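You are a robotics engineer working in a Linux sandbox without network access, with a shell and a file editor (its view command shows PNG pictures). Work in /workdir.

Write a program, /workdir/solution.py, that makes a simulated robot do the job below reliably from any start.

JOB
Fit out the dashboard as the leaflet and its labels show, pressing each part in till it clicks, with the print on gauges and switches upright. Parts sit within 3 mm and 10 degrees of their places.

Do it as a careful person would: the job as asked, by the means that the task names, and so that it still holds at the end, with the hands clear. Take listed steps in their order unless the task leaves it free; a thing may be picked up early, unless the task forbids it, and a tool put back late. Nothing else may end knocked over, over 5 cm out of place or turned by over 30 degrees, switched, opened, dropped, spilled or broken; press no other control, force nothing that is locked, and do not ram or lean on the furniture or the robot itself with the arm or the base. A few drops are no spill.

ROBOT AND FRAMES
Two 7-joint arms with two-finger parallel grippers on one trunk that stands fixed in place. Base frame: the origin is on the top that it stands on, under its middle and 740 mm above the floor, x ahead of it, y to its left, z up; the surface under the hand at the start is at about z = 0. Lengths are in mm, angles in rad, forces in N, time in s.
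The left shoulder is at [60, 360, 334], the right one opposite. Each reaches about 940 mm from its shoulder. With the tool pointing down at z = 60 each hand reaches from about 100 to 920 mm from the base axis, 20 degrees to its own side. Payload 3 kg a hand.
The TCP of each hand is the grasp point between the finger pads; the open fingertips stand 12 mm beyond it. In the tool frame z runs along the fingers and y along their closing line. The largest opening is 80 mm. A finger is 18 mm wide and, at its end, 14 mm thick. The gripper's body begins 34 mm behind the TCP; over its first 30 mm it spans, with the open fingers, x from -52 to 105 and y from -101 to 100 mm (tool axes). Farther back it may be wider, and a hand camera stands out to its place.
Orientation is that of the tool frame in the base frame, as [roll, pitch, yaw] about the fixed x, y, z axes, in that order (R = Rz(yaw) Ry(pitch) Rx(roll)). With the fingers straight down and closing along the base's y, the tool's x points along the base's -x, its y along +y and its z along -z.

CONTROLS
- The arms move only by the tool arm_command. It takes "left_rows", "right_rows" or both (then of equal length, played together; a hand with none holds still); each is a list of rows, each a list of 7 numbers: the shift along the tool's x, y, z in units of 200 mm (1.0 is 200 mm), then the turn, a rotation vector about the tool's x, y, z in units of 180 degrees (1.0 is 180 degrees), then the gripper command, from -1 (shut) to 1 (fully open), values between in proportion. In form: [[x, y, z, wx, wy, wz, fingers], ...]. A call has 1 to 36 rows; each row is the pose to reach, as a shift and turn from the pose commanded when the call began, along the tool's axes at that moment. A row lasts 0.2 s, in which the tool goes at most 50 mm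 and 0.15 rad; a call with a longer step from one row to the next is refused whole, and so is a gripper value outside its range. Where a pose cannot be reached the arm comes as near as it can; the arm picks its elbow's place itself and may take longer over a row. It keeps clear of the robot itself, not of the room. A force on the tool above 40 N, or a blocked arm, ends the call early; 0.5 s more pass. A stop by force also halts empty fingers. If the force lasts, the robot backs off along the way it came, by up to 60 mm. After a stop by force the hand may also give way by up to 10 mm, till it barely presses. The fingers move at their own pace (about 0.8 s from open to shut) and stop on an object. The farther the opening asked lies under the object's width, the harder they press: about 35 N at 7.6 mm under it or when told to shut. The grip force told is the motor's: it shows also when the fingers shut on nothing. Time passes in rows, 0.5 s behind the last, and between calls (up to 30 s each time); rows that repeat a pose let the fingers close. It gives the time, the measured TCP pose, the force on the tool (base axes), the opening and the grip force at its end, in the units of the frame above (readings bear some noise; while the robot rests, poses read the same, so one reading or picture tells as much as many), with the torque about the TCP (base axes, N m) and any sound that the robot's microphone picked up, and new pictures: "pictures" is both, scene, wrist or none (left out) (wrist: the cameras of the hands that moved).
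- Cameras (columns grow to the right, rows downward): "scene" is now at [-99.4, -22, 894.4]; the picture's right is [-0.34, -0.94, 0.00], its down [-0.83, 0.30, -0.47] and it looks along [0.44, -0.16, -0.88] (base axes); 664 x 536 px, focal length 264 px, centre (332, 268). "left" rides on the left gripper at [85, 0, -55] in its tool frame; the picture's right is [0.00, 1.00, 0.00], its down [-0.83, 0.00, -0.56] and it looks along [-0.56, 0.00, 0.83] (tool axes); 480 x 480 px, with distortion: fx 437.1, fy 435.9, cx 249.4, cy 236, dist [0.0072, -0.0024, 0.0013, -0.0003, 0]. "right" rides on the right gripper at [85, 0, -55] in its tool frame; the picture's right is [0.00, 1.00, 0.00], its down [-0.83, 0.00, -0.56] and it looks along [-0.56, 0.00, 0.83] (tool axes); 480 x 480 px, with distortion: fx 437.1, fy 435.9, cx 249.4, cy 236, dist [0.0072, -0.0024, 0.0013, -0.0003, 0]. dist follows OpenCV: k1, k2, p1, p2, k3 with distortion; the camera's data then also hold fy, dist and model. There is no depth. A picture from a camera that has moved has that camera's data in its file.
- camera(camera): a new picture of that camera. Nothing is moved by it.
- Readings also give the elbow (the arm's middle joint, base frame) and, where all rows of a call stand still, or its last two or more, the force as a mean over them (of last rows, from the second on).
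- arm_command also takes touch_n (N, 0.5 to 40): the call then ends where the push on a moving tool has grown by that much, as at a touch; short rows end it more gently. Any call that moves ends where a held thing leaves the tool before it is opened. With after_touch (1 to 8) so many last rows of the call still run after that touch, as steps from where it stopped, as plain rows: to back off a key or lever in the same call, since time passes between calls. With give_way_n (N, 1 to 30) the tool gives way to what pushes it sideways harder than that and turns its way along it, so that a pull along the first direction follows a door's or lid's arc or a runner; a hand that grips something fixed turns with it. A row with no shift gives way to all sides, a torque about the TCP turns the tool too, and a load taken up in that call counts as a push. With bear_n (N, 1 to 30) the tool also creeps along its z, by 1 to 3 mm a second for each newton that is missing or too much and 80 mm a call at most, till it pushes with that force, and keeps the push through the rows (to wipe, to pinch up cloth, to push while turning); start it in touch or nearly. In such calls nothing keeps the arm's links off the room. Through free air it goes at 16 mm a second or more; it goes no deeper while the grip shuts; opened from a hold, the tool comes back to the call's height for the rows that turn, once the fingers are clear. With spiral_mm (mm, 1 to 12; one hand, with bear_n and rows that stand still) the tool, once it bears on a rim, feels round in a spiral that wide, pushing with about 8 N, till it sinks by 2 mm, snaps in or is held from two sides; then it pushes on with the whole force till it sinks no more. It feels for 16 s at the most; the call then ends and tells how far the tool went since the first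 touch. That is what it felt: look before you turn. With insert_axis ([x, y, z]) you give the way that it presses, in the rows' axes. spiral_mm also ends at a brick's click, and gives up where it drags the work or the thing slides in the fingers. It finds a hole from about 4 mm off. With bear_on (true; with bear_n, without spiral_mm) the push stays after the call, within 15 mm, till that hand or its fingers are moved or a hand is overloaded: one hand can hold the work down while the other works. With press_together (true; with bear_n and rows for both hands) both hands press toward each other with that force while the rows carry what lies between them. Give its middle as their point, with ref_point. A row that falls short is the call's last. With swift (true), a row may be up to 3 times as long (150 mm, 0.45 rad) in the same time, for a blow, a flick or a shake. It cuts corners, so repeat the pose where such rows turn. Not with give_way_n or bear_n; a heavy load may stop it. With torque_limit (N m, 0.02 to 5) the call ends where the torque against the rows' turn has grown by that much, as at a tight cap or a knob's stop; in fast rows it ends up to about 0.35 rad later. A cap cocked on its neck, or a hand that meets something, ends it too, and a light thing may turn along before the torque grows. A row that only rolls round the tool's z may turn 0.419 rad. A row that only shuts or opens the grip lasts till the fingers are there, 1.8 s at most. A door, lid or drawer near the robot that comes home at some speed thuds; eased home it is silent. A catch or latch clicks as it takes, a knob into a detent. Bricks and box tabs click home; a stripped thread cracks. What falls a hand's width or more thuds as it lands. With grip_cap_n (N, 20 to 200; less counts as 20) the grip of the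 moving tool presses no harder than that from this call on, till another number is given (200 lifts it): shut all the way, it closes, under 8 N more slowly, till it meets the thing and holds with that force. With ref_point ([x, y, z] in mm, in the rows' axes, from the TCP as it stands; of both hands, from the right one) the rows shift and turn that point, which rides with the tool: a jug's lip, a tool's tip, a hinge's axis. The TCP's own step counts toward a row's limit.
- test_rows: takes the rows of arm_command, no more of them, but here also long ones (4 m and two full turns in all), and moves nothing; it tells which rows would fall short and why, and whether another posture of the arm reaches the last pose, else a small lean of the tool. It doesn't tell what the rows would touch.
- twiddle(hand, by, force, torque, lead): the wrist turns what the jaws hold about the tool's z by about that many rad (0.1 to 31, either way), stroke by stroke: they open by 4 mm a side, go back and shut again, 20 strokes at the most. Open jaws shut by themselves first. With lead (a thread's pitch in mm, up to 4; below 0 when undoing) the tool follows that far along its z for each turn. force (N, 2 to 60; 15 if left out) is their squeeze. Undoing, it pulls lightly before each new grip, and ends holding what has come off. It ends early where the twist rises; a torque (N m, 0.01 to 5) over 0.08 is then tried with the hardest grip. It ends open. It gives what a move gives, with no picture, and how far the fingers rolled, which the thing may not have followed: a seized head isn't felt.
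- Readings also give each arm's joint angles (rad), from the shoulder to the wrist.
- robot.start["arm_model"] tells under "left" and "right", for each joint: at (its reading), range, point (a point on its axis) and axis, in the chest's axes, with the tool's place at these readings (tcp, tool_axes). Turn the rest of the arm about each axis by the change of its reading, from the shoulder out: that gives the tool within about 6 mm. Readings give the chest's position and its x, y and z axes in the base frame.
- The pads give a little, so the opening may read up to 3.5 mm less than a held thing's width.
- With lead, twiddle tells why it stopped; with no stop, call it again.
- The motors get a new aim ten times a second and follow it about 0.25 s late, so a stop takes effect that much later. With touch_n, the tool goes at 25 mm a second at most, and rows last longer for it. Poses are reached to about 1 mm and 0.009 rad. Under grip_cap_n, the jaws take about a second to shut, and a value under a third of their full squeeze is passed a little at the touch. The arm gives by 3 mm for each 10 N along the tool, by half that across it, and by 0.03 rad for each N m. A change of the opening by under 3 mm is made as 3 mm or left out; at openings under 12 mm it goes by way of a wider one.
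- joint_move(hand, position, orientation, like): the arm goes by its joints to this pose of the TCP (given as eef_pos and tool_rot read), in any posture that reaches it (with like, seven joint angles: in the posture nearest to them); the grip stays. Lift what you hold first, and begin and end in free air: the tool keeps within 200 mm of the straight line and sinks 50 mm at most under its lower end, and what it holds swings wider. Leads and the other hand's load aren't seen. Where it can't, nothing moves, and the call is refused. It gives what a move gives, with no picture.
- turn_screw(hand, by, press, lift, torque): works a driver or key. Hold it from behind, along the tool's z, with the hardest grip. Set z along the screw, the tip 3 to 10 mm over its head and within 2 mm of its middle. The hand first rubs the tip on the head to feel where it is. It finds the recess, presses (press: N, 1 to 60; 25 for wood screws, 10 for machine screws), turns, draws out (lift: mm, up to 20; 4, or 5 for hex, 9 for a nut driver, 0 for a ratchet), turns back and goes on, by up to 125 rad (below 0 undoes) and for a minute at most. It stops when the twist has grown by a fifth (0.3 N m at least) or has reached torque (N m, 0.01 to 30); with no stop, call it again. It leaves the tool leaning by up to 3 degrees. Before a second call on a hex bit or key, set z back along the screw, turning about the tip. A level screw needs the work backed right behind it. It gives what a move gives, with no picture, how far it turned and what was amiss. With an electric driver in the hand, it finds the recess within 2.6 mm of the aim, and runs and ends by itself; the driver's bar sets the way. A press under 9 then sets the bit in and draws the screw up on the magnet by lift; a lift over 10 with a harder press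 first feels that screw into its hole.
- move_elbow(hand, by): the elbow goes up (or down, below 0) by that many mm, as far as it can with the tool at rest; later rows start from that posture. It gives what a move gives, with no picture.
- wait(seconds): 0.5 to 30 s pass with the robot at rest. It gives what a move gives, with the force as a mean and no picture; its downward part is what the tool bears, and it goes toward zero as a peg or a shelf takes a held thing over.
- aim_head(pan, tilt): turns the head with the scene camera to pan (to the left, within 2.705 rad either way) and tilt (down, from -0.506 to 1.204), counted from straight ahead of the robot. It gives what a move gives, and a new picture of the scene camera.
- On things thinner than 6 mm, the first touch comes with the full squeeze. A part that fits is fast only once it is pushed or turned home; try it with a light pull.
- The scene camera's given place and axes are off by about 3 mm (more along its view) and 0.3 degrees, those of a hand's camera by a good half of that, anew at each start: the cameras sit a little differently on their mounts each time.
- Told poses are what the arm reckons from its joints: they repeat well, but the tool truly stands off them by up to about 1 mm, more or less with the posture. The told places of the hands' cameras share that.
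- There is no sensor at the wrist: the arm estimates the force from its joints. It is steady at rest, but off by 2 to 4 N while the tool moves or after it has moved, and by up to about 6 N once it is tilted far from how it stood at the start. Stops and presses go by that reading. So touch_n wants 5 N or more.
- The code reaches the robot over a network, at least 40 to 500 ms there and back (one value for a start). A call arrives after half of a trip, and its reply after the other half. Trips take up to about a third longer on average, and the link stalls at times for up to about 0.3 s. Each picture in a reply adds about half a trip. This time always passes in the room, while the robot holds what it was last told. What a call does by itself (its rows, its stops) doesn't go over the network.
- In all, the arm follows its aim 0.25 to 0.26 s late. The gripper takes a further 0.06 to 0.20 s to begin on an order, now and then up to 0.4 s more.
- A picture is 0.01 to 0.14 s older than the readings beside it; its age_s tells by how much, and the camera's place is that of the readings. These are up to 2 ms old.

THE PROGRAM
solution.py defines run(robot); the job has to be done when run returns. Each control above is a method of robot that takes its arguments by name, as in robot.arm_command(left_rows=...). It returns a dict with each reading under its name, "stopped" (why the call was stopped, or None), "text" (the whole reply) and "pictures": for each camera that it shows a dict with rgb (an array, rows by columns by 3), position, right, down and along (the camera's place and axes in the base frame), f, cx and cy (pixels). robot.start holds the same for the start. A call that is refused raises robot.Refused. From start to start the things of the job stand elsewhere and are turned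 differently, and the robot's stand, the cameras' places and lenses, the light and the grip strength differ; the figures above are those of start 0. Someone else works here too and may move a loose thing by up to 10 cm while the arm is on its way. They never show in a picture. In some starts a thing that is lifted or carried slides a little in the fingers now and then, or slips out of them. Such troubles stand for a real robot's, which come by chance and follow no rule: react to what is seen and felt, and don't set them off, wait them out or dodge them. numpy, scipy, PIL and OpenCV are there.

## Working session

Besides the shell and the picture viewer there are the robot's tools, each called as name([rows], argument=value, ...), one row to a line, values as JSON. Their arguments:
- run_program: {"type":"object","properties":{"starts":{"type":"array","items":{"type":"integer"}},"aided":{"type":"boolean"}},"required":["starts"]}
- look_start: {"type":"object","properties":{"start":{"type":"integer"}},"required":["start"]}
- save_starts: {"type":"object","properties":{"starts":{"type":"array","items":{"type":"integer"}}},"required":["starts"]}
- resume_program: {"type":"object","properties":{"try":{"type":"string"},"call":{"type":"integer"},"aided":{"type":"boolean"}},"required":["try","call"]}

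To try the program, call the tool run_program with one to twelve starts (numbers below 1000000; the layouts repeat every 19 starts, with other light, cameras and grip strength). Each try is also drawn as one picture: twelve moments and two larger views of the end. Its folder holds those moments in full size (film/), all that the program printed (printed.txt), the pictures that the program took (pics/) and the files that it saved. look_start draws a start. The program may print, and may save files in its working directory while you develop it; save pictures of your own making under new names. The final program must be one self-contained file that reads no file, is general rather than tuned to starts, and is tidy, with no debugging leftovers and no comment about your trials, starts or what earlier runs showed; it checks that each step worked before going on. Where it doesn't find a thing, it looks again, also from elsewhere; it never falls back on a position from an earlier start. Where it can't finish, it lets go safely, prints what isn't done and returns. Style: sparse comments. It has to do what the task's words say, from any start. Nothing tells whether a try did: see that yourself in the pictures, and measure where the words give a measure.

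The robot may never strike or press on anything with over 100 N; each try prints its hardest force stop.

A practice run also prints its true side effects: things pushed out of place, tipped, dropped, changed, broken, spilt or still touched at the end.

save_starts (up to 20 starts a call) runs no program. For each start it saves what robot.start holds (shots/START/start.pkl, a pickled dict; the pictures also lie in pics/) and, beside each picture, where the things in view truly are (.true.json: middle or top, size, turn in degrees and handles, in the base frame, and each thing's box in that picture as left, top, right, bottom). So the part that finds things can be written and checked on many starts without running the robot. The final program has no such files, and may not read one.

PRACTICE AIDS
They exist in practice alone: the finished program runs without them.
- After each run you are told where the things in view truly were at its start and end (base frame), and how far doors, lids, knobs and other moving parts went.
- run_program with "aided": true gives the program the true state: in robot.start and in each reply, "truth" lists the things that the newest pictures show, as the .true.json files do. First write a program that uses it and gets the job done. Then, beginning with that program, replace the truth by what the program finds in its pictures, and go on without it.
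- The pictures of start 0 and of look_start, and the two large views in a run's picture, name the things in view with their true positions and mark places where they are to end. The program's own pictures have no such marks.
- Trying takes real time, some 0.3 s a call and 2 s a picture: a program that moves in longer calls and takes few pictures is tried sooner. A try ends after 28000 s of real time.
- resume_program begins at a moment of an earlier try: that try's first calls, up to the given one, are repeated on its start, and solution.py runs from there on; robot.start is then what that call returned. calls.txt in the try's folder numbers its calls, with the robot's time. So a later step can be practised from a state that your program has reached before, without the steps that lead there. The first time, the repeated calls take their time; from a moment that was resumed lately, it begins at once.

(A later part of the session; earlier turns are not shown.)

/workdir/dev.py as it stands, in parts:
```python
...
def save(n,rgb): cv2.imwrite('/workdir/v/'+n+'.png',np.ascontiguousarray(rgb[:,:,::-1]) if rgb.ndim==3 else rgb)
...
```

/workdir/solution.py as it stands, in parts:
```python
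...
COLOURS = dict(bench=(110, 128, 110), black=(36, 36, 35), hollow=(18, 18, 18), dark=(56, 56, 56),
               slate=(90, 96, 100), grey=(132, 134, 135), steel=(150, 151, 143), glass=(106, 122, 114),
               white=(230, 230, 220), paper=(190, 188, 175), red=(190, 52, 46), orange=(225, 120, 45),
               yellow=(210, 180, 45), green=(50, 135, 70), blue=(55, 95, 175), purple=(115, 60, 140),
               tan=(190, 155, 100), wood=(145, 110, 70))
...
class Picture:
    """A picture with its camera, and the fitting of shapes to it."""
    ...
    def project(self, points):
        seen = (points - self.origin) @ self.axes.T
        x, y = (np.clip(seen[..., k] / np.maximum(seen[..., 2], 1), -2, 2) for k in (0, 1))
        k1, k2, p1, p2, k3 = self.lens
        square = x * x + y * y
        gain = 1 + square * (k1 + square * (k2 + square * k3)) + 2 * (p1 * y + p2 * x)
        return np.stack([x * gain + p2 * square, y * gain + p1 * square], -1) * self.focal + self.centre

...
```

run_program(starts=[140,141,143,144,145,146,147,148,149,150,151,152])

```text
start 140: the program ran to its end; ended at 674 s after 387 calls; force stops 1, the hardest at 40 N; side effects: none; picture: runs/057_start140/film.png
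truly, at the start (base frame, mm): fuel gauge middle [133.0, 31.0, 20.0], turned -26.0 degrees; volt gauge middle [331.0, -68.0, 20.0], turned -49.0 degrees; trim gauge middle [287.0, 12.0, 20.0], turned -25.0 degrees; rocker switch middle [273.0, -140.0, 18.0], turned -45.0 degrees; blade fuse middle [542.0, -575.0, 19.0], turned -24.0 degrees; rocker switch middle [175.0, -263.0, 18.0], turned -56.0 degrees; blade fuse middle [641.0, -618.0, 19.0], turned -24.0 degrees; rocker switch middle [223.0, -87.0, 18.0], turned -40.0 degrees; blade fuse middle [476.0, -546.0, 19.0], turned -24.0 degrees; rocker switch middle [235.0, -200.0, 18.0], turned -21.0 degrees; blade fuse middle [608.0, -604.0, 19.0], turned -24.0 degrees; rocker switch middle [209.0, -32.0, 18.0], turned -55.0 degrees; blade fuse middle [509.0, -561.0, 19.0], turned -24.0 degrees; rocker switch middle [150.0, -137.0, 18.0], turned -64.0 degrees; blade fuse middle [575.0, -589.0, 19.0], turned -24.0 degrees; fuse cover middle [696.0, -567.0, 13.0], turned -47.0 degrees
truly, at the end (base frame, mm): fuel gauge middle [425.0, -183.0, 36.0], turned -42.0 degrees; volt gauge middle [477.0, -235.0, 36.0], turned -45.0 degrees; trim gauge middle [528.0, -286.0, 36.0], turned -45.0 degrees; rocker switch middle [359.0, -221.0, 42.0], turned -45.0 degrees; rocker switch middle [386.0, -249.0, 42.0], turned -44.0 degrees; rocker switch middle [414.0, -276.0, 42.0], turned -45.0 degrees; rocker switch middle [441.0, -304.0, 42.0], turned -45.0 degrees; rocker switch middle [469.0, -332.0, 42.0], turned -45.0 degrees; rocker switch middle [496.0, -359.0, 42.0], turned -45.0 degrees; fuse cover middle [378.0, -340.0, 59.0], turned -45.0 degrees; power outlet middle [578.0, -334.0, 33.0], turned -31.0 degrees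; outlet cap middle [578.0, -334.0, 57.0], turned -22.0 degrees; stop button middle [529.0, -392.0, 42.0], turned -28.0 degrees; fuse stand middle [558.0, -582.0, 8.0], turned -24.0 degrees; panel leaflet middle [644.0, -45.0, 133.0], turned -53.0 degrees
Not done: nothing

start 141: the program ran to its end; ended at 805 s after 444 calls; force stops 1, the hardest at 40 N; side effects: none; picture: runs/057_start141/film.png
truly, at the start (base frame, mm): fuel gauge middle [378.0, 55.0, 20.0], turned -16.0 degrees; volt gauge middle [466.0, -78.0, 20.0], turned -63.0 degrees; trim gauge middle [334.0, -66.0, 20.0], turned -54.0 degrees; rocker switch middle [280.0, -142.0, 18.0], turned -47.0 degrees; blade fuse middle [583.0, -620.0, 19.0], turned -29.0 degrees; rocker switch middle [242.0, -214.0, 18.0], turned -60.0 degrees; blade fuse middle [678.0, -672.0, 19.0], turned -29.0 degrees; rocker switch middle [291.0, -22.0, 18.0], turned -44.0 degrees; blade fuse middle [520.0, -585.0, 19.0], turned -29.0 degrees; rocker switch middle [116.0, -227.0, 18.0], turned -34.0 degrees; blade fuse middle [647.0, -654.0, 19.0], turned -29.0 degrees; rocker switch middle [235.0, 53.0, 18.0], turned -74.0 degrees; blade fuse middle [552.0, -602.0, 19.0], turned -29.0 degrees; rocker switch middle [149.0, -12.0, 18.0], turned -10.0 degrees; blade fuse middle [615.0, -637.0, 19.0], turned -29.0 degrees; fuse cover middle [674.0, -533.0, 13.0], turned -37.0 degrees
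truly, at the end (base frame, mm): fuel gauge middle [425.0, -183.0, 36.0], turned -45.0 degrees; volt gauge middle [477.0, -235.0, 36.0], turned -45.0 degrees; trim gauge middle [528.0, -286.0, 36.0], turned -43.0 degrees; rocker switch middle [359.0, -221.0, 42.0], turned -45.0 degrees; rocker switch middle [386.0, -249.0, 42.0], turned -44.0 degrees; rocker switch middle [414.0, -276.0, 42.0], turned -45.0 degrees; rocker switch middle [441.0, -304.0, 42.0], turned -45.0 degrees; rocker switch middle [469.0, -332.0, 42.0], turned -45.0 degrees; rocker switch middle [496.0, -359.0, 42.0], turned -45.0 degrees; fuse cover middle [378.0, -340.0, 59.0], turned -45.0 degrees; power outlet middle [578.0, -334.0, 33.0], turned -81.0 degrees; outlet cap middle [578.0, -334.0, 57.0], turned -54.0 degrees; stop button middle [529.0, -392.0, 42.0], turned -64.0 degrees; panel leaflet middle [699.0, -99.0, 133.0], turned -45.0 degrees; fuse stand middle [599.0, -628.0, 8.0], turned -29.0 degrees
The ANCHOR switch slipped out of the hand.
The BILGE switch slipped out of the hand.
Not done: nothing

start 143: the program ran to its end; ended at 699 s after 405 calls; force stops 0; side effects: none; picture: runs/057_start143/film.png
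truly, at the start (base frame, mm): fuel gauge middle [109.0, 1.0, 20.0], turned -31.0 degrees; volt gauge middle [369.0, -44.0, 20.0], turned -39.0 degrees; trim gauge middle [260.0, 21.0, 20.0], turned -74.0 degrees; rocker switch middle [312.0, -148.0, 18.0], turned -63.0 degrees; blade fuse middle [569.0, -580.0, 19.0], turned -66.0 degrees; rocker switch middle [217.0, -242.0, 18.0], turned -15.0 degrees; blade fuse middle [613.0, -678.0, 19.0], turned -66.0 degrees; rocker switch middle [278.0, -79.0, 18.0], turned -30.0 degrees; blade fuse middle [539.0, -514.0, 19.0], turned -66.0 degrees; rocker switch middle [113.0, -175.0, 18.0], turned -25.0 degrees; blade fuse middle [598.0, -646.0, 19.0], turned -66.0 degrees; rocker switch middle [179.0, -41.0, 18.0], turned -41.0 degrees; blade fuse middle [554.0, -547.0, 19.0], turned -66.0 degrees; rocker switch middle [79.0, -124.0, 18.0], turned -59.0 degrees; blade fuse middle [584.0, -613.0, 19.0], turned -66.0 degrees; fuse cover middle [693.0, -564.0, 13.0], turned -38.0 degrees
truly, at the end (base frame, mm): fuel gauge middle [425.0, -183.0, 36.0], turned -45.0 degrees; volt gauge middle [477.0, -235.0, 36.0], turned -45.0 degrees; trim gauge middle [528.0, -286.0, 36.0], turned -45.0 degrees; rocker switch middle [359.0, -221.0, 42.0], turned -45.0 degrees; rocker switch middle [386.0, -249.0, 42.0], turned -45.0 degrees; rocker switch middle [414.0, -276.0, 42.0], turned -45.0 degrees; rocker switch middle [441.0, -304.0, 42.0], turned -45.0 degrees; rocker switch middle [469.0, -332.0, 42.0], turned -45.0 degrees; rocker switch middle [496.0, -359.0, 42.0], turned -45.0 degrees; fuse cover middle [378.0, -340.0, 59.0], turned -45.0 degrees; power outlet middle [578.0, -334.0, 33.0], turned -16.0 degrees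; outlet cap middle [578.0, -334.0, 57.0], turned -54.0 degrees; stop button middle [529.0, -392.0, 42.0], turned -61.0 degrees; panel leaflet middle [655.0, -86.0, 133.0], turned -47.0 degrees; fuse stand middle [576.0, -596.0, 8.0], turned -66.0 degrees
Not done: nothing

start 144: the program ran to its end; ended at 650 s after 386 calls; force stops 0; side effects: none; picture: runs/057_start144/film.png
truly, at the start (base frame, mm): fuel gauge middle [349.0, 67.0, 20.0], turned -81.0 degrees; volt gauge middle [426.0, -34.0, 20.0], turned -19.0 degrees; trim gauge middle [344.0, -78.0, 20.0], turned -55.0 degrees; rocker switch middle [267.0, -137.0, 18.0], turned -41.0 degrees; blade fuse middle [457.0, -564.0, 19.0], turned -7.0 degrees; rocker switch middle [229.0, -324.0, 18.0], turned -75.0 degrees; blade fuse middle [564.0, -577.0, 19.0], turned -7.0 degrees; rocker switch middle [230.0, -193.0, 18.0], turned -29.0 degrees; blade fuse middle [386.0, -555.0, 19.0], turned -7.0 degrees; rocker switch middle [210.0, -119.0, 18.0], turned -57.0 degrees; blade fuse middle [529.0, -573.0, 19.0], turned -7.0 degrees; rocker switch middle [227.0, 34.0, 18.0], turned -79.0 degrees; blade fuse middle [421.0, -560.0, 19.0], turned -7.0 degrees; rocker switch middle [90.0, -145.0, 18.0], turned -58.0 degrees; blade fuse middle [493.0, -568.0, 19.0], turned -7.0 degrees; fuse cover middle [678.0, -572.0, 13.0], turned -54.0 degrees
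truly, at the end (base frame, mm): fuel gauge middle [425.0, -183.0, 36.0], turned -45.0 degrees; volt gauge middle [477.0, -235.0, 36.0], turned -41.0 degrees; trim gauge middle [528.0, -286.0, 36.0], turned -44.0 degrees; rocker switch middle [359.0, -221.0, 42.0], turned -45.0 degrees; rocker switch middle [386.0, -249.0, 42.0], turned -45.0 degrees; rocker switch middle [414.0, -276.0, 42.0], turned -45.0 degrees; rocker switch middle [441.0, -304.0, 42.0], turned -45.0 degrees; rocker switch middle [469.0, -332.0, 42.0], turned -45.0 degrees; rocker switch middle [496.0, -359.0, 42.0], turned -45.0 degrees; fuse cover middle [378.0, -340.0, 59.0], turned -45.0 degrees; power outlet middle [578.0, -334.0, 33.0], turned -38.0 degrees; outlet cap middle [578.0, -334.0, 57.0], turned -9.0 degrees; stop button middle [529.0, -392.0, 42.0], turned -20.0 degrees; panel leaflet middle [677.0, -27.0, 133.0], turned -46.0 degrees; fuse stand middle [475.0, -566.0, 8.0], turned -7.0 degrees
Not done: nothing

start 145: the program ran to its end; ended at 731 s after 398 calls; force stops 0; side effects: none; picture: runs/057_start145/film.png
truly, at the start (base frame, mm): fuel gauge middle [818.0, 421.0, 20.0], turned -124.0 degrees; volt gauge middle [612.0, 226.0, 20.0], turned -115.0 degrees; trim gauge middle [638.0, 346.0, 20.0], turned -165.0 degrees; rocker switch middle [564.0, 391.0, 18.0], turned -142.0 degrees; rocker switch middle [374.0, 474.0, 18.0], turned -130.0 degrees; rocker switch middle [495.0, 462.0, 18.0], turned -139.0 degrees; rocker switch middle [428.0, 548.0, 18.0], turned -126.0 degrees; rocker switch middle [575.0, 518.0, 18.0], turned -150.0 degrees; rocker switch middle [683.0, 534.0, 18.0], turned -134.0 degrees; fuse cover middle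 [192.0, 28.0, 13.0], turned -133.0 degrees; power outlet middle [327.0, 19.0, 22.0], turned -168.0 degrees; outlet cap middle [254.0, -44.0, 9.0], turned -117.0 degrees; stop button middle [268.0, -120.0, 22.0], turned -167.0 degrees; panel leaflet middle [557.0, -62.0, 133.0], turned -138.0 degrees
truly, at the end (base frame, mm): volt gauge middle [472.0, 231.0, 36.0], turned -134.0 degrees; trim gauge middle [421.0, 179.0, 36.0], turned -135.0 degrees; rocker switch middle [458.0, 321.0, 42.0], turned -135.0 degrees; rocker switch middle [431.0, 293.0, 42.0], turned -135.0 degrees; rocker switch middle [403.0, 266.0, 42.0], turned -135.0 degrees; rocker switch middle [375.0, 238.0, 42.0], turned -135.0 degrees; rocker switch middle [348.0, 211.0, 42.0], turned -135.0 degrees; fuse cover middle [367.0, 329.0, 59.0], turned -135.0 degrees; power outlet middle [373.0, 129.0, 33.0], turned -169.0 degrees; outlet cap middle [373.0, 129.0, 57.0], turned -57.0 degrees; stop button middle [315.0, 178.0, 42.0], turned -168.0 degrees; panel leaflet middle [557.0, -62.0, 133.0], turned -138.0 degrees; fuse stand middle [128.0, 151.0, 8.0], turned -112.0 degrees
Not done: nothing

start 146: the program ran to its end; ended at 1002 s after 516 calls; force stops 1, the hardest at 40 N; side effects: none; picture: runs/057_start146/film.png
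truly, at the start (base frame, mm): fuel gauge middle [146.0, 43.0, 20.0], turned -30.0 degrees; volt gauge middle [360.0, -63.0, 20.0], turned -71.0 degrees; trim gauge middle [325.0, 44.0, 20.0], turned -67.0 degrees; rocker switch middle [294.0, -123.0, 18.0], turned -31.0 degrees; rocker switch middle [179.0, -213.0, 18.0], turned -65.0 degrees; rocker switch middle [253.0, -181.0, 18.0], turned -70.0 degrees; rocker switch middle [126.0, -256.0, 18.0], turned -59.0 degrees; rocker switch middle [222.0, -5.0, 18.0], turned -10.0 degrees; rocker switch middle [152.0, -123.0, 18.0], turned -25.0 degrees; fuse cover middle [676.0, -511.0, 13.0], turned -40.0 degrees; power outlet middle [721.0, -339.0, 22.0], turned -31.0 degrees; outlet cap middle [763.0, -510.0, 9.0], turned -58.0 degrees; stop button middle [812.0, -481.0, 22.0], turned -62.0 degrees; panel leaflet middle [691.0, -91.0, 133.0], turned -40.0 degrees; fuse stand middle [485.0, -600.0, 8.0], turned -18.0 degrees
truly, at the end (base frame, mm): fuel gauge middle [425.0, -183.0, 36.0], turned -46.0 degrees; volt gauge middle [477.0, -235.0, 36.0], turned -45.0 degrees; trim gauge middle [528.0, -286.0, 36.0], turned -43.0 degrees; rocker switch middle [359.0, -221.0, 42.0], turned -45.0 degrees; rocker switch middle [386.0, -249.0, 42.0], turned -45.0 degrees; rocker switch middle [414.0, -276.0, 42.0], turned -45.0 degrees; rocker switch middle [441.0, -304.0, 42.0], turned -45.0 degrees; rocker switch middle [469.0, -332.0, 42.0], turned -45.0 degrees; rocker switch middle [496.0, -359.0, 42.0], turned -45.0 degrees; fuse cover middle [378.0, -340.0, 59.0], turned -45.0 degrees; power outlet middle [578.0, -334.0, 33.0], turned -31.0 degrees; outlet cap middle [578.0, -334.0, 57.0], turned -58.0 degrees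; stop button middle [529.0, -392.0, 42.0], turned -58.0 degrees; panel leaflet middle [691.0, -91.0, 133.0], turned -40.0 degrees; fuse stand middle [485.0, -600.0, 8.0], turned -18.0 degrees
Trying again: the HORN switch does not go in.
Trying again: the fingers missed the DECK switch.
Not done: nothing

start 147: the program ran to its end; ended at 751 s after 423 calls; force stops 0; side effects: none; picture: runs/057_start147/film.png
truly, at the start (base frame, mm): fuel gauge middle [203.0, 88.0, 20.0], turned -14.0 degrees; volt gauge middle [434.0, -16.0, 20.0], turned -37.0 degrees; trim gauge middle [368.0, 51.0, 20.0], turned -16.0 degrees; rocker switch middle [341.0, -107.0, 18.0], turned -43.0 degrees; blade fuse middle [633.0, -589.0, 19.0], turned -34.0 degrees; rocker switch middle [239.0, -201.0, 18.0], turned -74.0 degrees; blade fuse middle [723.0, -649.0, 19.0], turned -34.0 degrees; rocker switch middle [260.0, -45.0, 18.0], turned -65.0 degrees; blade fuse middle [573.0, -548.0, 19.0], turned -34.0 degrees; rocker switch middle [199.0, -281.0, 18.0], turned -15.0 degrees; blade fuse middle [693.0, -629.0, 19.0], turned -34.0 degrees; rocker switch middle [215.0, -125.0, 18.0], turned -31.0 degrees; blade fuse middle [603.0, -568.0, 19.0], turned -34.0 degrees; rocker switch middle [74.0, -179.0, 18.0], turned -7.0 degrees; blade fuse middle [663.0, -609.0, 19.0], turned -34.0 degrees; fuse cover middle [689.0, -505.0, 13.0], turned -45.0 degrees
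truly, at the end (base frame, mm): fuel gauge middle [425.0, -183.0, 36.0], turned -45.0 degrees; volt gauge middle [477.0, -235.0, 36.0], turned -45.0 degrees; trim gauge middle [528.0, -286.0, 36.0], turned -45.0 degrees; rocker switch middle [359.0, -221.0, 42.0], turned -45.0 degrees; blade fuse middle [310.0, -271.0, 58.0], turned -45.0 degrees; rocker switch middle [386.0, -249.0, 42.0], turned -45.0 degrees; blade fuse middle [337.0, -299.0, 58.0], turned -45.0 degrees; rocker switch middle [414.0, -276.0, 42.0], turned -45.0 degrees; rocker switch middle [441.0, -304.0, 42.0], turned -45.0 degrees; blade fuse middle [392.0, -354.0, 58.0], turned -45.0 degrees; rocker switch middle [469.0, -332.0, 42.0], turned -45.0 degrees; blade fuse middle [420.0, -381.0, 58.0], turned -45.0 degrees; rocker switch middle [496.0, -359.0, 42.0], turned -45.0 degrees; blade fuse middle [447.0, -409.0, 59.0], turned -45.0 degrees; fuse cover middle [378.0, -340.0, 59.0], turned -45.0 degrees; power outlet middle [578.0, -334.0, 33.0], turned -25.0 degrees
Not done: nothing

start 148: the program ran to its end; ended at 708 s after 416 calls; force stops 1, the hardest at 40 N; side effects: none; picture: runs/057_start148/film.png
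truly, at the start (base frame, mm): fuel gauge middle [158.0, 44.0, 20.0], turned -55.0 degrees; volt gauge middle [339.0, -52.0, 20.0], turned -56.0 degrees; trim gauge middle [305.0, 63.0, 20.0], turned -48.0 degrees; rocker switch middle [302.0, -161.0, 18.0], turned -43.0 degrees; blade fuse middle [575.0, -575.0, 19.0], turned -72.0 degrees; rocker switch middle [193.0, -291.0, 18.0], turned -22.0 degrees; blade fuse middle [609.0, -678.0, 19.0], turned -72.0 degrees; rocker switch middle [247.0, -79.0, 18.0], turned -33.0 degrees; blade fuse middle [552.0, -507.0, 19.0], turned -72.0 degrees; rocker switch middle [197.0, -204.0, 18.0], turned -65.0 degrees; blade fuse middle [597.0, -644.0, 19.0], turned -72.0 degrees; rocker switch middle [228.0, -10.0, 18.0], turned -81.0 degrees; blade fuse middle [564.0, -541.0, 19.0], turned -72.0 degrees; rocker switch middle [111.0, -223.0, 18.0], turned -56.0 degrees; blade fuse middle [586.0, -609.0, 19.0], turned -72.0 degrees; fuse cover middle [661.0, -498.0, 13.0], turned -51.0 degrees
truly, at the end (base frame, mm): fuel gauge middle [425.0, -183.0, 36.0], turned -45.0 degrees; volt gauge middle [477.0, -235.0, 36.0], turned -45.0 degrees; trim gauge middle [528.0, -286.0, 36.0], turned -45.0 degrees; rocker switch middle [359.0, -221.0, 42.0], turned -44.0 degrees; rocker switch middle [386.0, -249.0, 42.0], turned -45.0 degrees; rocker switch middle [414.0, -276.0, 42.0], turned -45.0 degrees; rocker switch middle [441.0, -304.0, 42.0], turned -45.0 degrees; rocker switch middle [469.0, -332.0, 42.0], turned -44.0 degrees; rocker switch middle [496.0, -359.0, 42.0], turned -45.0 degrees; fuse cover middle [378.0, -340.0, 59.0], turned -45.0 degrees; power outlet middle [578.0, -334.0, 33.0], turned -29.0 degrees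; outlet cap middle [578.0, -334.0, 57.0], turned -60.0 degrees; stop button middle [529.0, -392.0, 42.0], turned -15.0 degrees; panel leaflet middle [635.0, -75.0, 133.0], turned -55.0 degrees; fuse stand middle [580.0, -592.0, 8.0], turned -72.0 degrees; bedding compound tin middle [233.0, 431.0, 60.0], turned -33.0 degrees
Trying again: the fingers missed the FUEL gauge.
Not done: nothing

start 149: the program ran to its end; ended at 743 s after 427 calls; force stops 1, the hardest at 40 N; side effects: none; picture: runs/057_start149/film.png
truly, at the start (base frame, mm): fuel gauge middle [120.0, 24.0, 20.0], turned -81.0 degrees; volt gauge middle [327.0, -69.0, 20.0], turned -35.0 degrees; trim gauge middle [283.0, 16.0, 20.0], turned -46.0 degrees; rocker switch middle [280.0, -135.0, 18.0], turned -63.0 degrees; blade fuse middle [630.0, -546.0, 19.0], turned -45.0 degrees; rocker switch middle [224.0, -284.0, 18.0], turned -73.0 degrees; blade fuse middle [706.0, -623.0, 19.0], turned -45.0 degrees; rocker switch middle [227.0, -199.0, 18.0], turned -45.0 degrees; blade fuse middle [580.0, -495.0, 19.0], turned -45.0 degrees; rocker switch middle [102.0, -221.0, 18.0], turned -81.0 degrees; blade fuse middle [681.0, -597.0, 19.0], turned -45.0 degrees; rocker switch middle [183.0, -113.0, 18.0], turned -51.0 degrees; blade fuse middle [605.0, -520.0, 19.0], turned -45.0 degrees; rocker switch middle [69.0, -147.0, 18.0], turned -13.0 degrees; blade fuse middle [656.0, -572.0, 19.0], turned -45.0 degrees; fuse cover middle [702.0, -522.0, 13.0], turned -39.0 degrees
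truly, at the end (base frame, mm): fuel gauge middle [425.0, -183.0, 36.0], turned -45.0 degrees; volt gauge middle [477.0, -235.0, 36.0], turned -45.0 degrees; trim gauge middle [528.0, -286.0, 36.0], turned -44.0 degrees; rocker switch middle [359.0, -221.0, 42.0], turned -45.0 degrees; rocker switch middle [386.0, -249.0, 42.0], turned -45.0 degrees; rocker switch middle [414.0, -276.0, 42.0], turned -45.0 degrees; rocker switch middle [441.0, -304.0, 42.0], turned -45.0 degrees; rocker switch middle [469.0, -332.0, 42.0], turned -45.0 degrees; rocker switch middle [496.0, -359.0, 42.0], turned -45.0 degrees; fuse cover middle [378.0, -340.0, 59.0], turned -45.0 degrees; power outlet middle [578.0, -334.0, 33.0], turned -55.0 degrees; outlet cap middle [578.0, -334.0, 57.0], turned -27.0 degrees; stop button middle [529.0, -392.0, 42.0], turned -27.0 degrees; panel leaflet middle [619.0, -128.0, 133.0], turned -41.0 degrees; fuse stand middle [643.0, -559.0, 8.0], turned -45.0 degrees; bedding compound tin middle [233.0, 431.0, 60.0], turned -33.0 degrees
Trying again: the left arm does not reach the HORN switch.
The PUMP switch slipped out of the hand.
Not done: nothing

start 150: the program ran to its end; ended at 649 s after 387 calls; force stops 1, the hardest at 40 N; side effects: none; picture: runs/057_start150/film.png
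truly, at the start (base frame, mm): fuel gauge middle [109.0, -19.0, 20.0], turned -63.0 degrees; volt gauge middle [382.0, -55.0, 20.0], turned -44.0 degrees; trim gauge middle [360.0, 44.0, 20.0], turned -75.0 degrees; rocker switch middle [342.0, -120.0, 18.0], turned -28.0 degrees; blade fuse middle [452.0, -589.0, 19.0], turned -39.0 degrees; rocker switch middle [222.0, -216.0, 18.0], turned -71.0 degrees; blade fuse middle [536.0, -657.0, 19.0], turned -39.0 degrees; rocker switch middle [295.0, -169.0, 18.0], turned -76.0 degrees; rocker switch middle [196.0, -164.0, 18.0], turned -34.0 degrees; blade fuse middle [508.0, -634.0, 19.0], turned -39.0 degrees; rocker switch middle [228.0, 7.0, 18.0], turned -14.0 degrees; blade fuse middle [424.0, -567.0, 19.0], turned -39.0 degrees; rocker switch middle [59.0, -163.0, 18.0], turned -25.0 degrees; blade fuse middle [480.0, -612.0, 19.0], turned -39.0 degrees; fuse cover middle [622.0, -582.0, 13.0], turned -72.0 degrees; power outlet middle [634.0, -432.0, 22.0], turned -12.0 degrees
truly, at the end (base frame, mm): fuel gauge middle [425.0, -183.0, 36.0], turned -46.0 degrees; volt gauge middle [477.0, -235.0, 36.0], turned -45.0 degrees; trim gauge middle [528.0, -286.0, 36.0], turned -45.0 degrees; rocker switch middle [359.0, -221.0, 42.0], turned -45.0 degrees; rocker switch middle [386.0, -249.0, 42.0], turned -45.0 degrees; rocker switch middle [414.0, -276.0, 42.0], turned -45.0 degrees; rocker switch middle [441.0, -304.0, 42.0], turned -45.0 degrees; rocker switch middle [469.0, -332.0, 42.0], turned -45.0 degrees; rocker switch middle [496.0, -359.0, 42.0], turned -45.0 degrees; fuse cover middle [378.0, -340.0, 59.0], turned -45.0 degrees; power outlet middle [578.0, -334.0, 33.0], turned -13.0 degrees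; outlet cap middle [578.0, -334.0, 57.0], turned -20.0 degrees; stop button middle [529.0, -392.0, 42.0], turned -20.0 degrees; panel leaflet middle [680.0, -77.0, 133.0], turned -46.0 degrees; fuse stand middle [466.0, -600.0, 8.0], turned -39.0 degrees
Not done: nothing

start 151: the program ran to its end; ended at 762 s after 387 calls; force stops 1, the hardest at 40 N; side effects: none; picture: runs/057_start151/film.png
truly, at the start (base frame, mm): fuel gauge middle [184.0, 60.0, 20.0], turned -28.0 degrees; volt gauge middle [357.0, -59.0, 20.0], turned -63.0 degrees; trim gauge middle [302.0, 62.0, 20.0], turned -40.0 degrees; rocker switch middle [294.0, -163.0, 18.0], turned -44.0 degrees; blade fuse middle [613.0, -586.0, 19.0], turned -74.0 degrees; rocker switch middle [201.0, -321.0, 18.0], turned -38.0 degrees; blade fuse middle [642.0, -690.0, 19.0], turned -74.0 degrees; rocker switch middle [200.0, -231.0, 18.0], turned -34.0 degrees; rocker switch middle [151.0, -143.0, 18.0], turned -42.0 degrees; blade fuse middle [632.0, -655.0, 19.0], turned -74.0 degrees; rocker switch middle [267.0, -12.0, 18.0], turned -65.0 degrees; blade fuse middle [603.0, -551.0, 19.0], turned -74.0 degrees; rocker switch middle [229.0, -140.0, 18.0], turned -65.0 degrees; blade fuse middle [623.0, -621.0, 19.0], turned -74.0 degrees; fuse cover middle [671.0, -492.0, 13.0], turned -49.0 degrees; power outlet middle [708.0, -303.0, 22.0], turned -45.0 degrees
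truly, at the end (base frame, mm): fuel gauge middle [425.0, -183.0, 36.0], turned -45.0 degrees; volt gauge middle [477.0, -235.0, 36.0], turned -45.0 degrees; trim gauge middle [528.0, -286.0, 36.0], turned -44.0 degrees; rocker switch middle [359.0, -221.0, 42.0], turned -45.0 degrees; blade fuse middle [308.0, -270.0, 58.0], turned -45.0 degrees; rocker switch middle [386.0, -249.0, 42.0], turned -44.0 degrees; blade fuse middle [337.0, -299.0, 58.0], turned -45.0 degrees; rocker switch middle [414.0, -276.0, 42.0], turned -45.0 degrees; rocker switch middle [441.0, -304.0, 42.0], turned -45.0 degrees; blade fuse middle [391.0, -353.0, 58.0], turned -45.0 degrees; rocker switch middle [469.0, -332.0, 42.0], turned -45.0 degrees; rocker switch middle [496.0, -359.0, 42.0], turned -46.0 degrees; fuse cover middle [378.0, -340.0, 59.0], turned -45.0 degrees; power outlet middle [578.0, -334.0, 33.0], turned -45.0 degrees; outlet cap middle [578.0, -334.0, 57.0], turned -21.0 degrees; stop button middle [529.0, -392.0, 42.0], turned -47.0 degrees
Not done: nothing

start 152: the program ran to its end; ended at 684 s after 390 calls; force stops 2, the hardest at 40 N; side effects: none; picture: runs/057_start152/film.png
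truly, at the start (base frame, mm): fuel gauge middle [213.0, 57.0, 20.0], turned -62.0 degrees; volt gauge middle [365.0, -52.0, 20.0], turned -32.0 degrees; trim gauge middle [263.0, -12.0, 20.0], turned -48.0 degrees; rocker switch middle [310.0, -129.0, 18.0], turned -73.0 degrees; blade fuse middle [506.0, -614.0, 19.0], turned -12.0 degrees; rocker switch middle [245.0, -168.0, 18.0], turned -16.0 degrees; blade fuse middle [612.0, -636.0, 19.0], turned -12.0 degrees; rocker switch middle [236.0, -99.0, 18.0], turned -39.0 degrees; blade fuse middle [436.0, -599.0, 19.0], turned -12.0 degrees; rocker switch middle [155.0, -176.0, 18.0], turned -22.0 degrees; blade fuse middle [577.0, -629.0, 19.0], turned -12.0 degrees; rocker switch middle [166.0, -28.0, 18.0], turned -20.0 degrees; blade fuse middle [471.0, -607.0, 19.0], turned -12.0 degrees; rocker switch middle [71.0, -131.0, 18.0], turned -20.0 degrees; blade fuse middle [541.0, -621.0, 19.0], turned -12.0 degrees; fuse cover middle [638.0, -516.0, 13.0], turned -40.0 degrees
truly, at the end (base frame, mm): fuel gauge middle [425.0, -183.0, 36.0], turned -46.0 degrees; volt gauge middle [477.0, -235.0, 36.0], turned -44.0 degrees; trim gauge middle [528.0, -286.0, 36.0], turned -45.0 degrees; rocker switch middle [359.0, -221.0, 42.0], turned -45.0 degrees; rocker switch middle [386.0, -249.0, 42.0], turned -45.0 degrees; rocker switch middle [414.0, -276.0, 42.0], turned -45.0 degrees; rocker switch middle [441.0, -304.0, 42.0], turned -45.0 degrees; rocker switch middle [469.0, -332.0, 42.0], turned -45.0 degrees; rocker switch middle [496.0, -359.0, 42.0], turned -45.0 degrees; fuse cover middle [378.0, -340.0, 59.0], turned -45.0 degrees; power outlet middle [578.0, -334.0, 33.0], turned -47.0 degrees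; outlet cap middle [578.0, -334.0, 57.0], turned -75.0 degrees; stop button middle [529.0, -392.0, 42.0], turned -59.0 degrees; panel leaflet middle [678.0, -106.0, 133.0], turned -49.0 degrees; fuse stand middle [524.0, -618.0, 8.0], turned -12.0 degrees; bedding compound tin middle [233.0, 431.0, 60.0], turned -33.0 degrees
Trying again: the fuses cannot be told apart.
Not done: nothing
```

View /workdir/runs/057_start145/film.png

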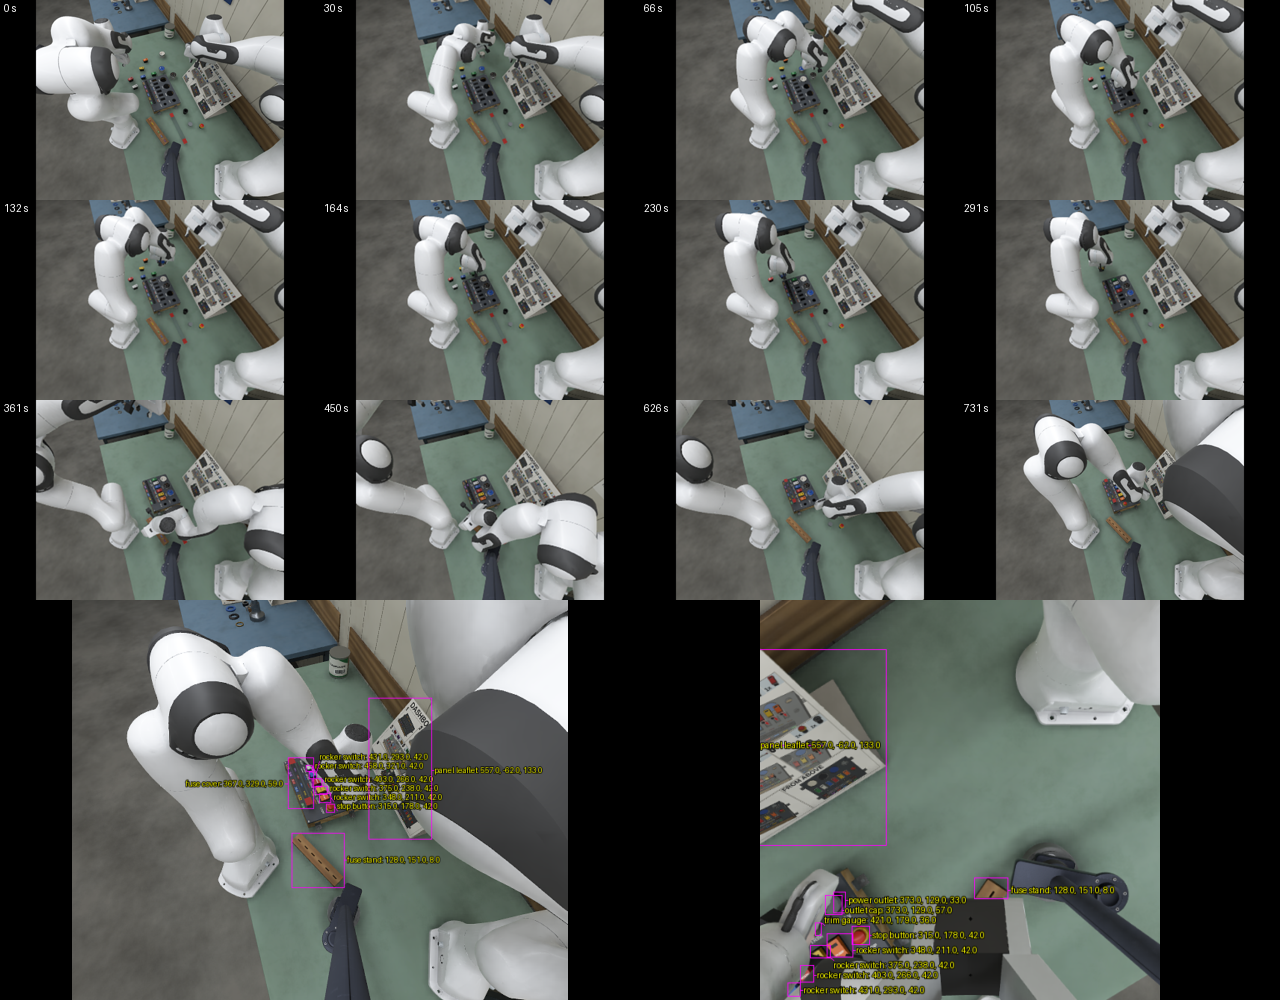

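```bash
cd /workdir && ls runs/057_start145 runs/057_start145/film; ls runs/057_start145/pics | tail -8; cat runs/057_start146/printed.txt; tail -30 runs/057_start145/calls.txt | cut -c1-200
```

```text
runs/057_start145:
calls.txt
film
film.png
pics
printed.txt
solution.py

runs/057_start145/film:
00_0s.png
01_30s.png
02_66s.png
03_105s.png
04_132s.png
05_164s.png
06_230s.png
07_291s.png
08_361s.png
09_450s.png
10_626s.png
11_731s.png
406_left.json
406_left.png
414_left.json
414_left.png
431_left.json
431_left.png
439_left.json
439_left.png
Trying again: the HORN switch does not go in.
Trying again: the fingers missed the DECK switch.
Not done: nothing
367 683.8 s arm_command
368 685.5 s arm_command
369 691.0 s arm_command
370 692.3 s arm_command
371 693.6 s arm_command
372 695.6 s arm_command
373 696.9 s arm_command
374 697.8 s arm_command
375 699.3 s arm_command
376 700.2 s arm_command
377 701.4 s arm_command
378 702.7 s arm_command
379 703.9 s arm_command
380 704.9 s arm_command
381 707.2 s joint_move
382 707.4 s camera
383 707.8 s test_rows
384 709.3 s arm_command
385 712.0 s arm_command
386 713.8 s arm_command
387 715.0 s arm_command
388 716.3 s arm_command
389 718.0 s joint_move
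390 718.2 s camera
391 720.5 s arm_command
392 722.2 s arm_command
393 724.3 s arm_command
394 727.9 s arm_command
395 729.3 s arm_command
396 730.6 s arm_command
```

```bash
cd /workdir && cat > sheet057.py <<'E'
import sys, glob, json, re, numpy as np, cv2
from PIL import Image
import solution as S
run=sys.argv[1]
tiles=[]
for d in sorted(glob.glob(f'runs/{run}_start*')):
    n=int(d.split('start')[1])
    if n%19==12: yaw=np.radians(-135); g=np.array([472,231])
    else: yaw=np.radians(-45); g=np.array([477,-235])
    R=np.array([[np.cos(yaw),-np.sin(yaw)],[np.sin(yaw),np.cos(yaw)]])
    o=g-R@np.array([-27,66])
    u,v=np.meshgrid(np.arange(-150,150,0.72),np.arange(108,-108,-0.72))
    P=np.dstack([o[0]+R[0,0]*u+R[0,1]*v,o[1]+R[1,0]*u+R[1,1]*v,np.full_like(u,55)])
    files=sorted([f for f in glob.glob(d+'/pics/*.json') if 'true' not in f and 'scene' not in f],key=lambda f:int(f.split('/')[-1].split('_')[0]))
    best=None
    cands=[]
    for f in files[-9:]:
        j=json.load(open(f)); rgb=np.array(Image.open(f[:-5]+'.png').convert('RGB'))
        j['rgb']=rgb
        pic=S.Picture(j,np.array(S.COLOURS['bench']))
        px=pic.project(P).astype(np.float32)
        ok=(px[...,0]>0)&(px[...,0]<479)&(px[...,1]>0)&(px[...,1]<330)
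        cands.append((ok[:, :340].mean(),f,cv2.remap(rgb,px,None,cv2.INTER_LINEAR)))
    s,f,img=max(cands,key=lambda c:c[0])
    img=img.copy(); cv2.putText(img,f"{n} {f.split('/')[-1][:-5]}",(4,16),0,0.55,(255,255,0),2)
    tiles.append(img)
rows=[np.hstack(tiles[i:i+3]) for i in range(0,12,3)]
Image.fromarray(np.vstack(rows)).save(f'sheet_{run}.png')
E
python sheet057.py 057; ls -la sheet_057.png
```

```text
-rw-r--r-- 1 agent agent 860189 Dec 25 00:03 sheet_057.png
```

View /workdir/sheet_057.png

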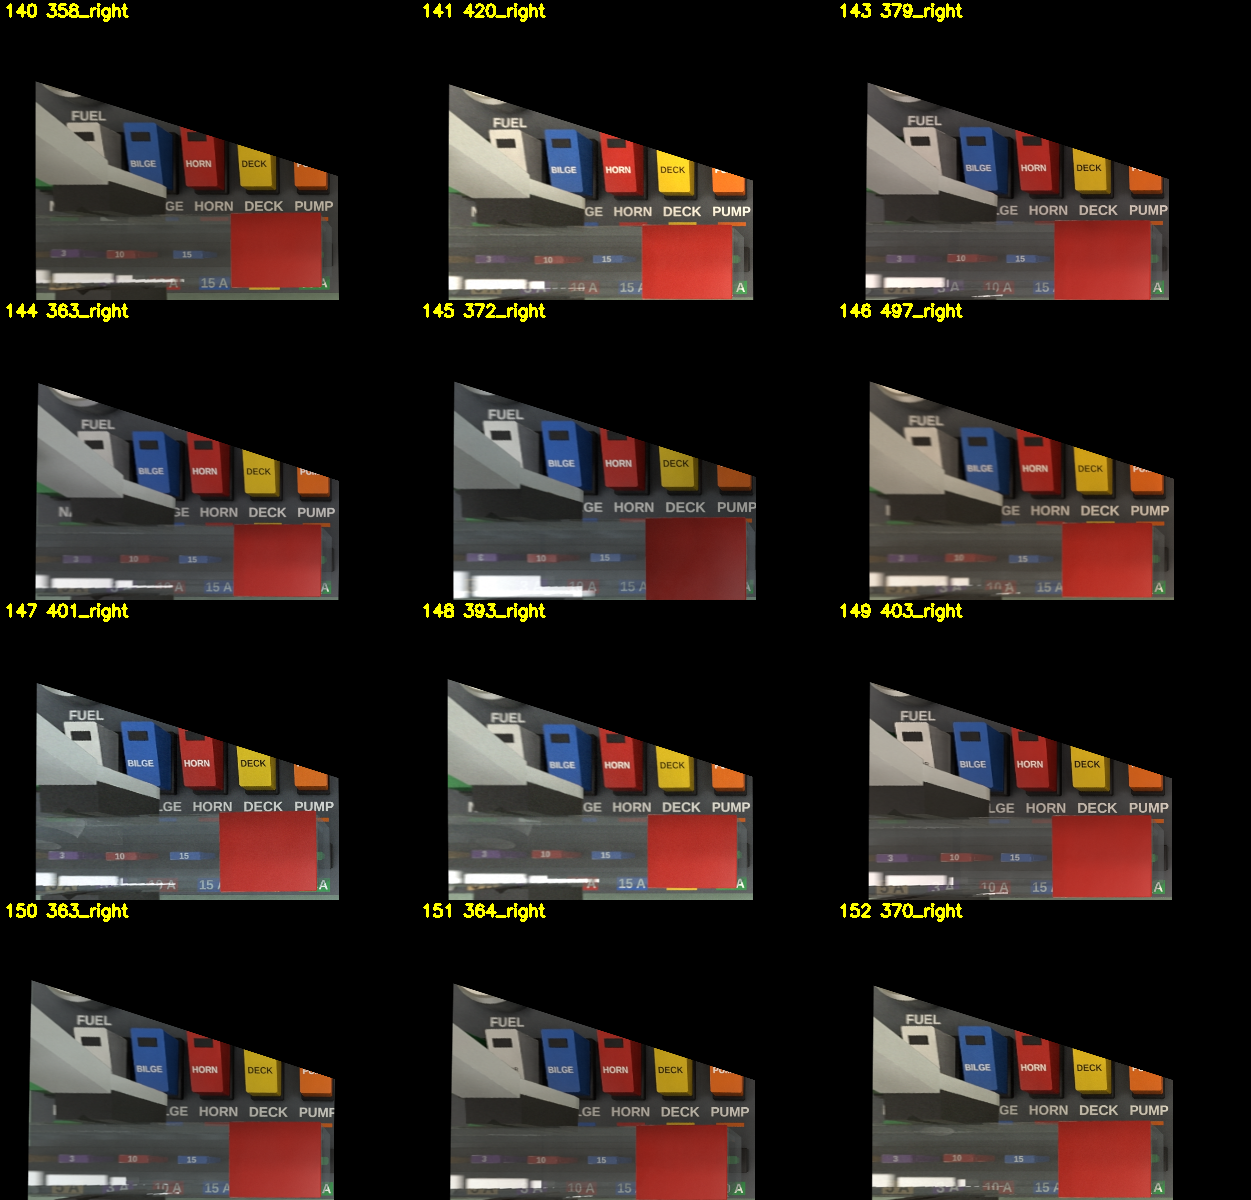

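```bash
cd /workdir && cat > sheet057b.py <<'E'
import sys, glob, json, re, numpy as np, cv2
from PIL import Image
import solution as S
run=sys.argv[1]
tiles=[]
for d in sorted(glob.glob(f'runs/{run}_start*')):
    n=int(d.split('start')[1])
    if n%19==12: yaw=np.radians(-135); g=np.array([472,231])
    else: yaw=np.radians(-45); g=np.array([477,-235])
    R=np.array([[np.cos(yaw),-np.sin(yaw)],[np.sin(yaw),np.cos(yaw)]])
    o=g-R@np.array([-27,66])
    files=sorted([f for f in glob.glob(d+'/pics/*.json') if 'true' not in f and 'scene' not in f],key=lambda f:int(f.split('/')[-1].split('_')[0]))
    # pictures taken over the fuse row
    row=[]
    for f in files:
        j=json.load(open(f)); p=np.array(j['position']); a=np.array(j['along'])
        hit=p+a*(55-p[2])/a[2]
        uv=R.T@(hit[:2]-o)
        if abs(uv[1]+78)<70 and abs(uv[0])<190 and p[2]<260: row.append(f)
    ims=[Image.open(f[:-5]+'.png').convert('RGB').resize((208,208)) for f in row[-7:-1]]
    strip=np.hstack([np.array(i) for i in ims]+[np.zeros((208,208,3),np.uint8)]*(6-len(ims))).copy()
    cv2.putText(strip,str(n),(4,18),0,0.7,(255,255,0),2)
    tiles.append(strip)
Image.fromarray(np.vstack(tiles[:6])).save(f'sheet_{run}_a.png')
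Image.fromarray(np.vstack(tiles[6:])).save(f'sheet_{run}_b.png')
a=Image.open(f'runs/{run}_start147/film.png').crop((0,600,1280,1000))
b=Image.open(f'runs/{run}_start145/film/10_626s.png'); print(b.size)
w,h=b.size
b=b.crop((int(w*.40),int(h*.33),int(w*.68),int(h*.62))).resize((640,530),Image.LANCZOS)
out=Image.new('RGB',(1280,930)); out.paste(a,(0,0)); out.paste(b,(0,400)); out.save(f'sheet_{run}_c.png')
E
python sheet057b.py 057
```

```text
(640, 400)
```

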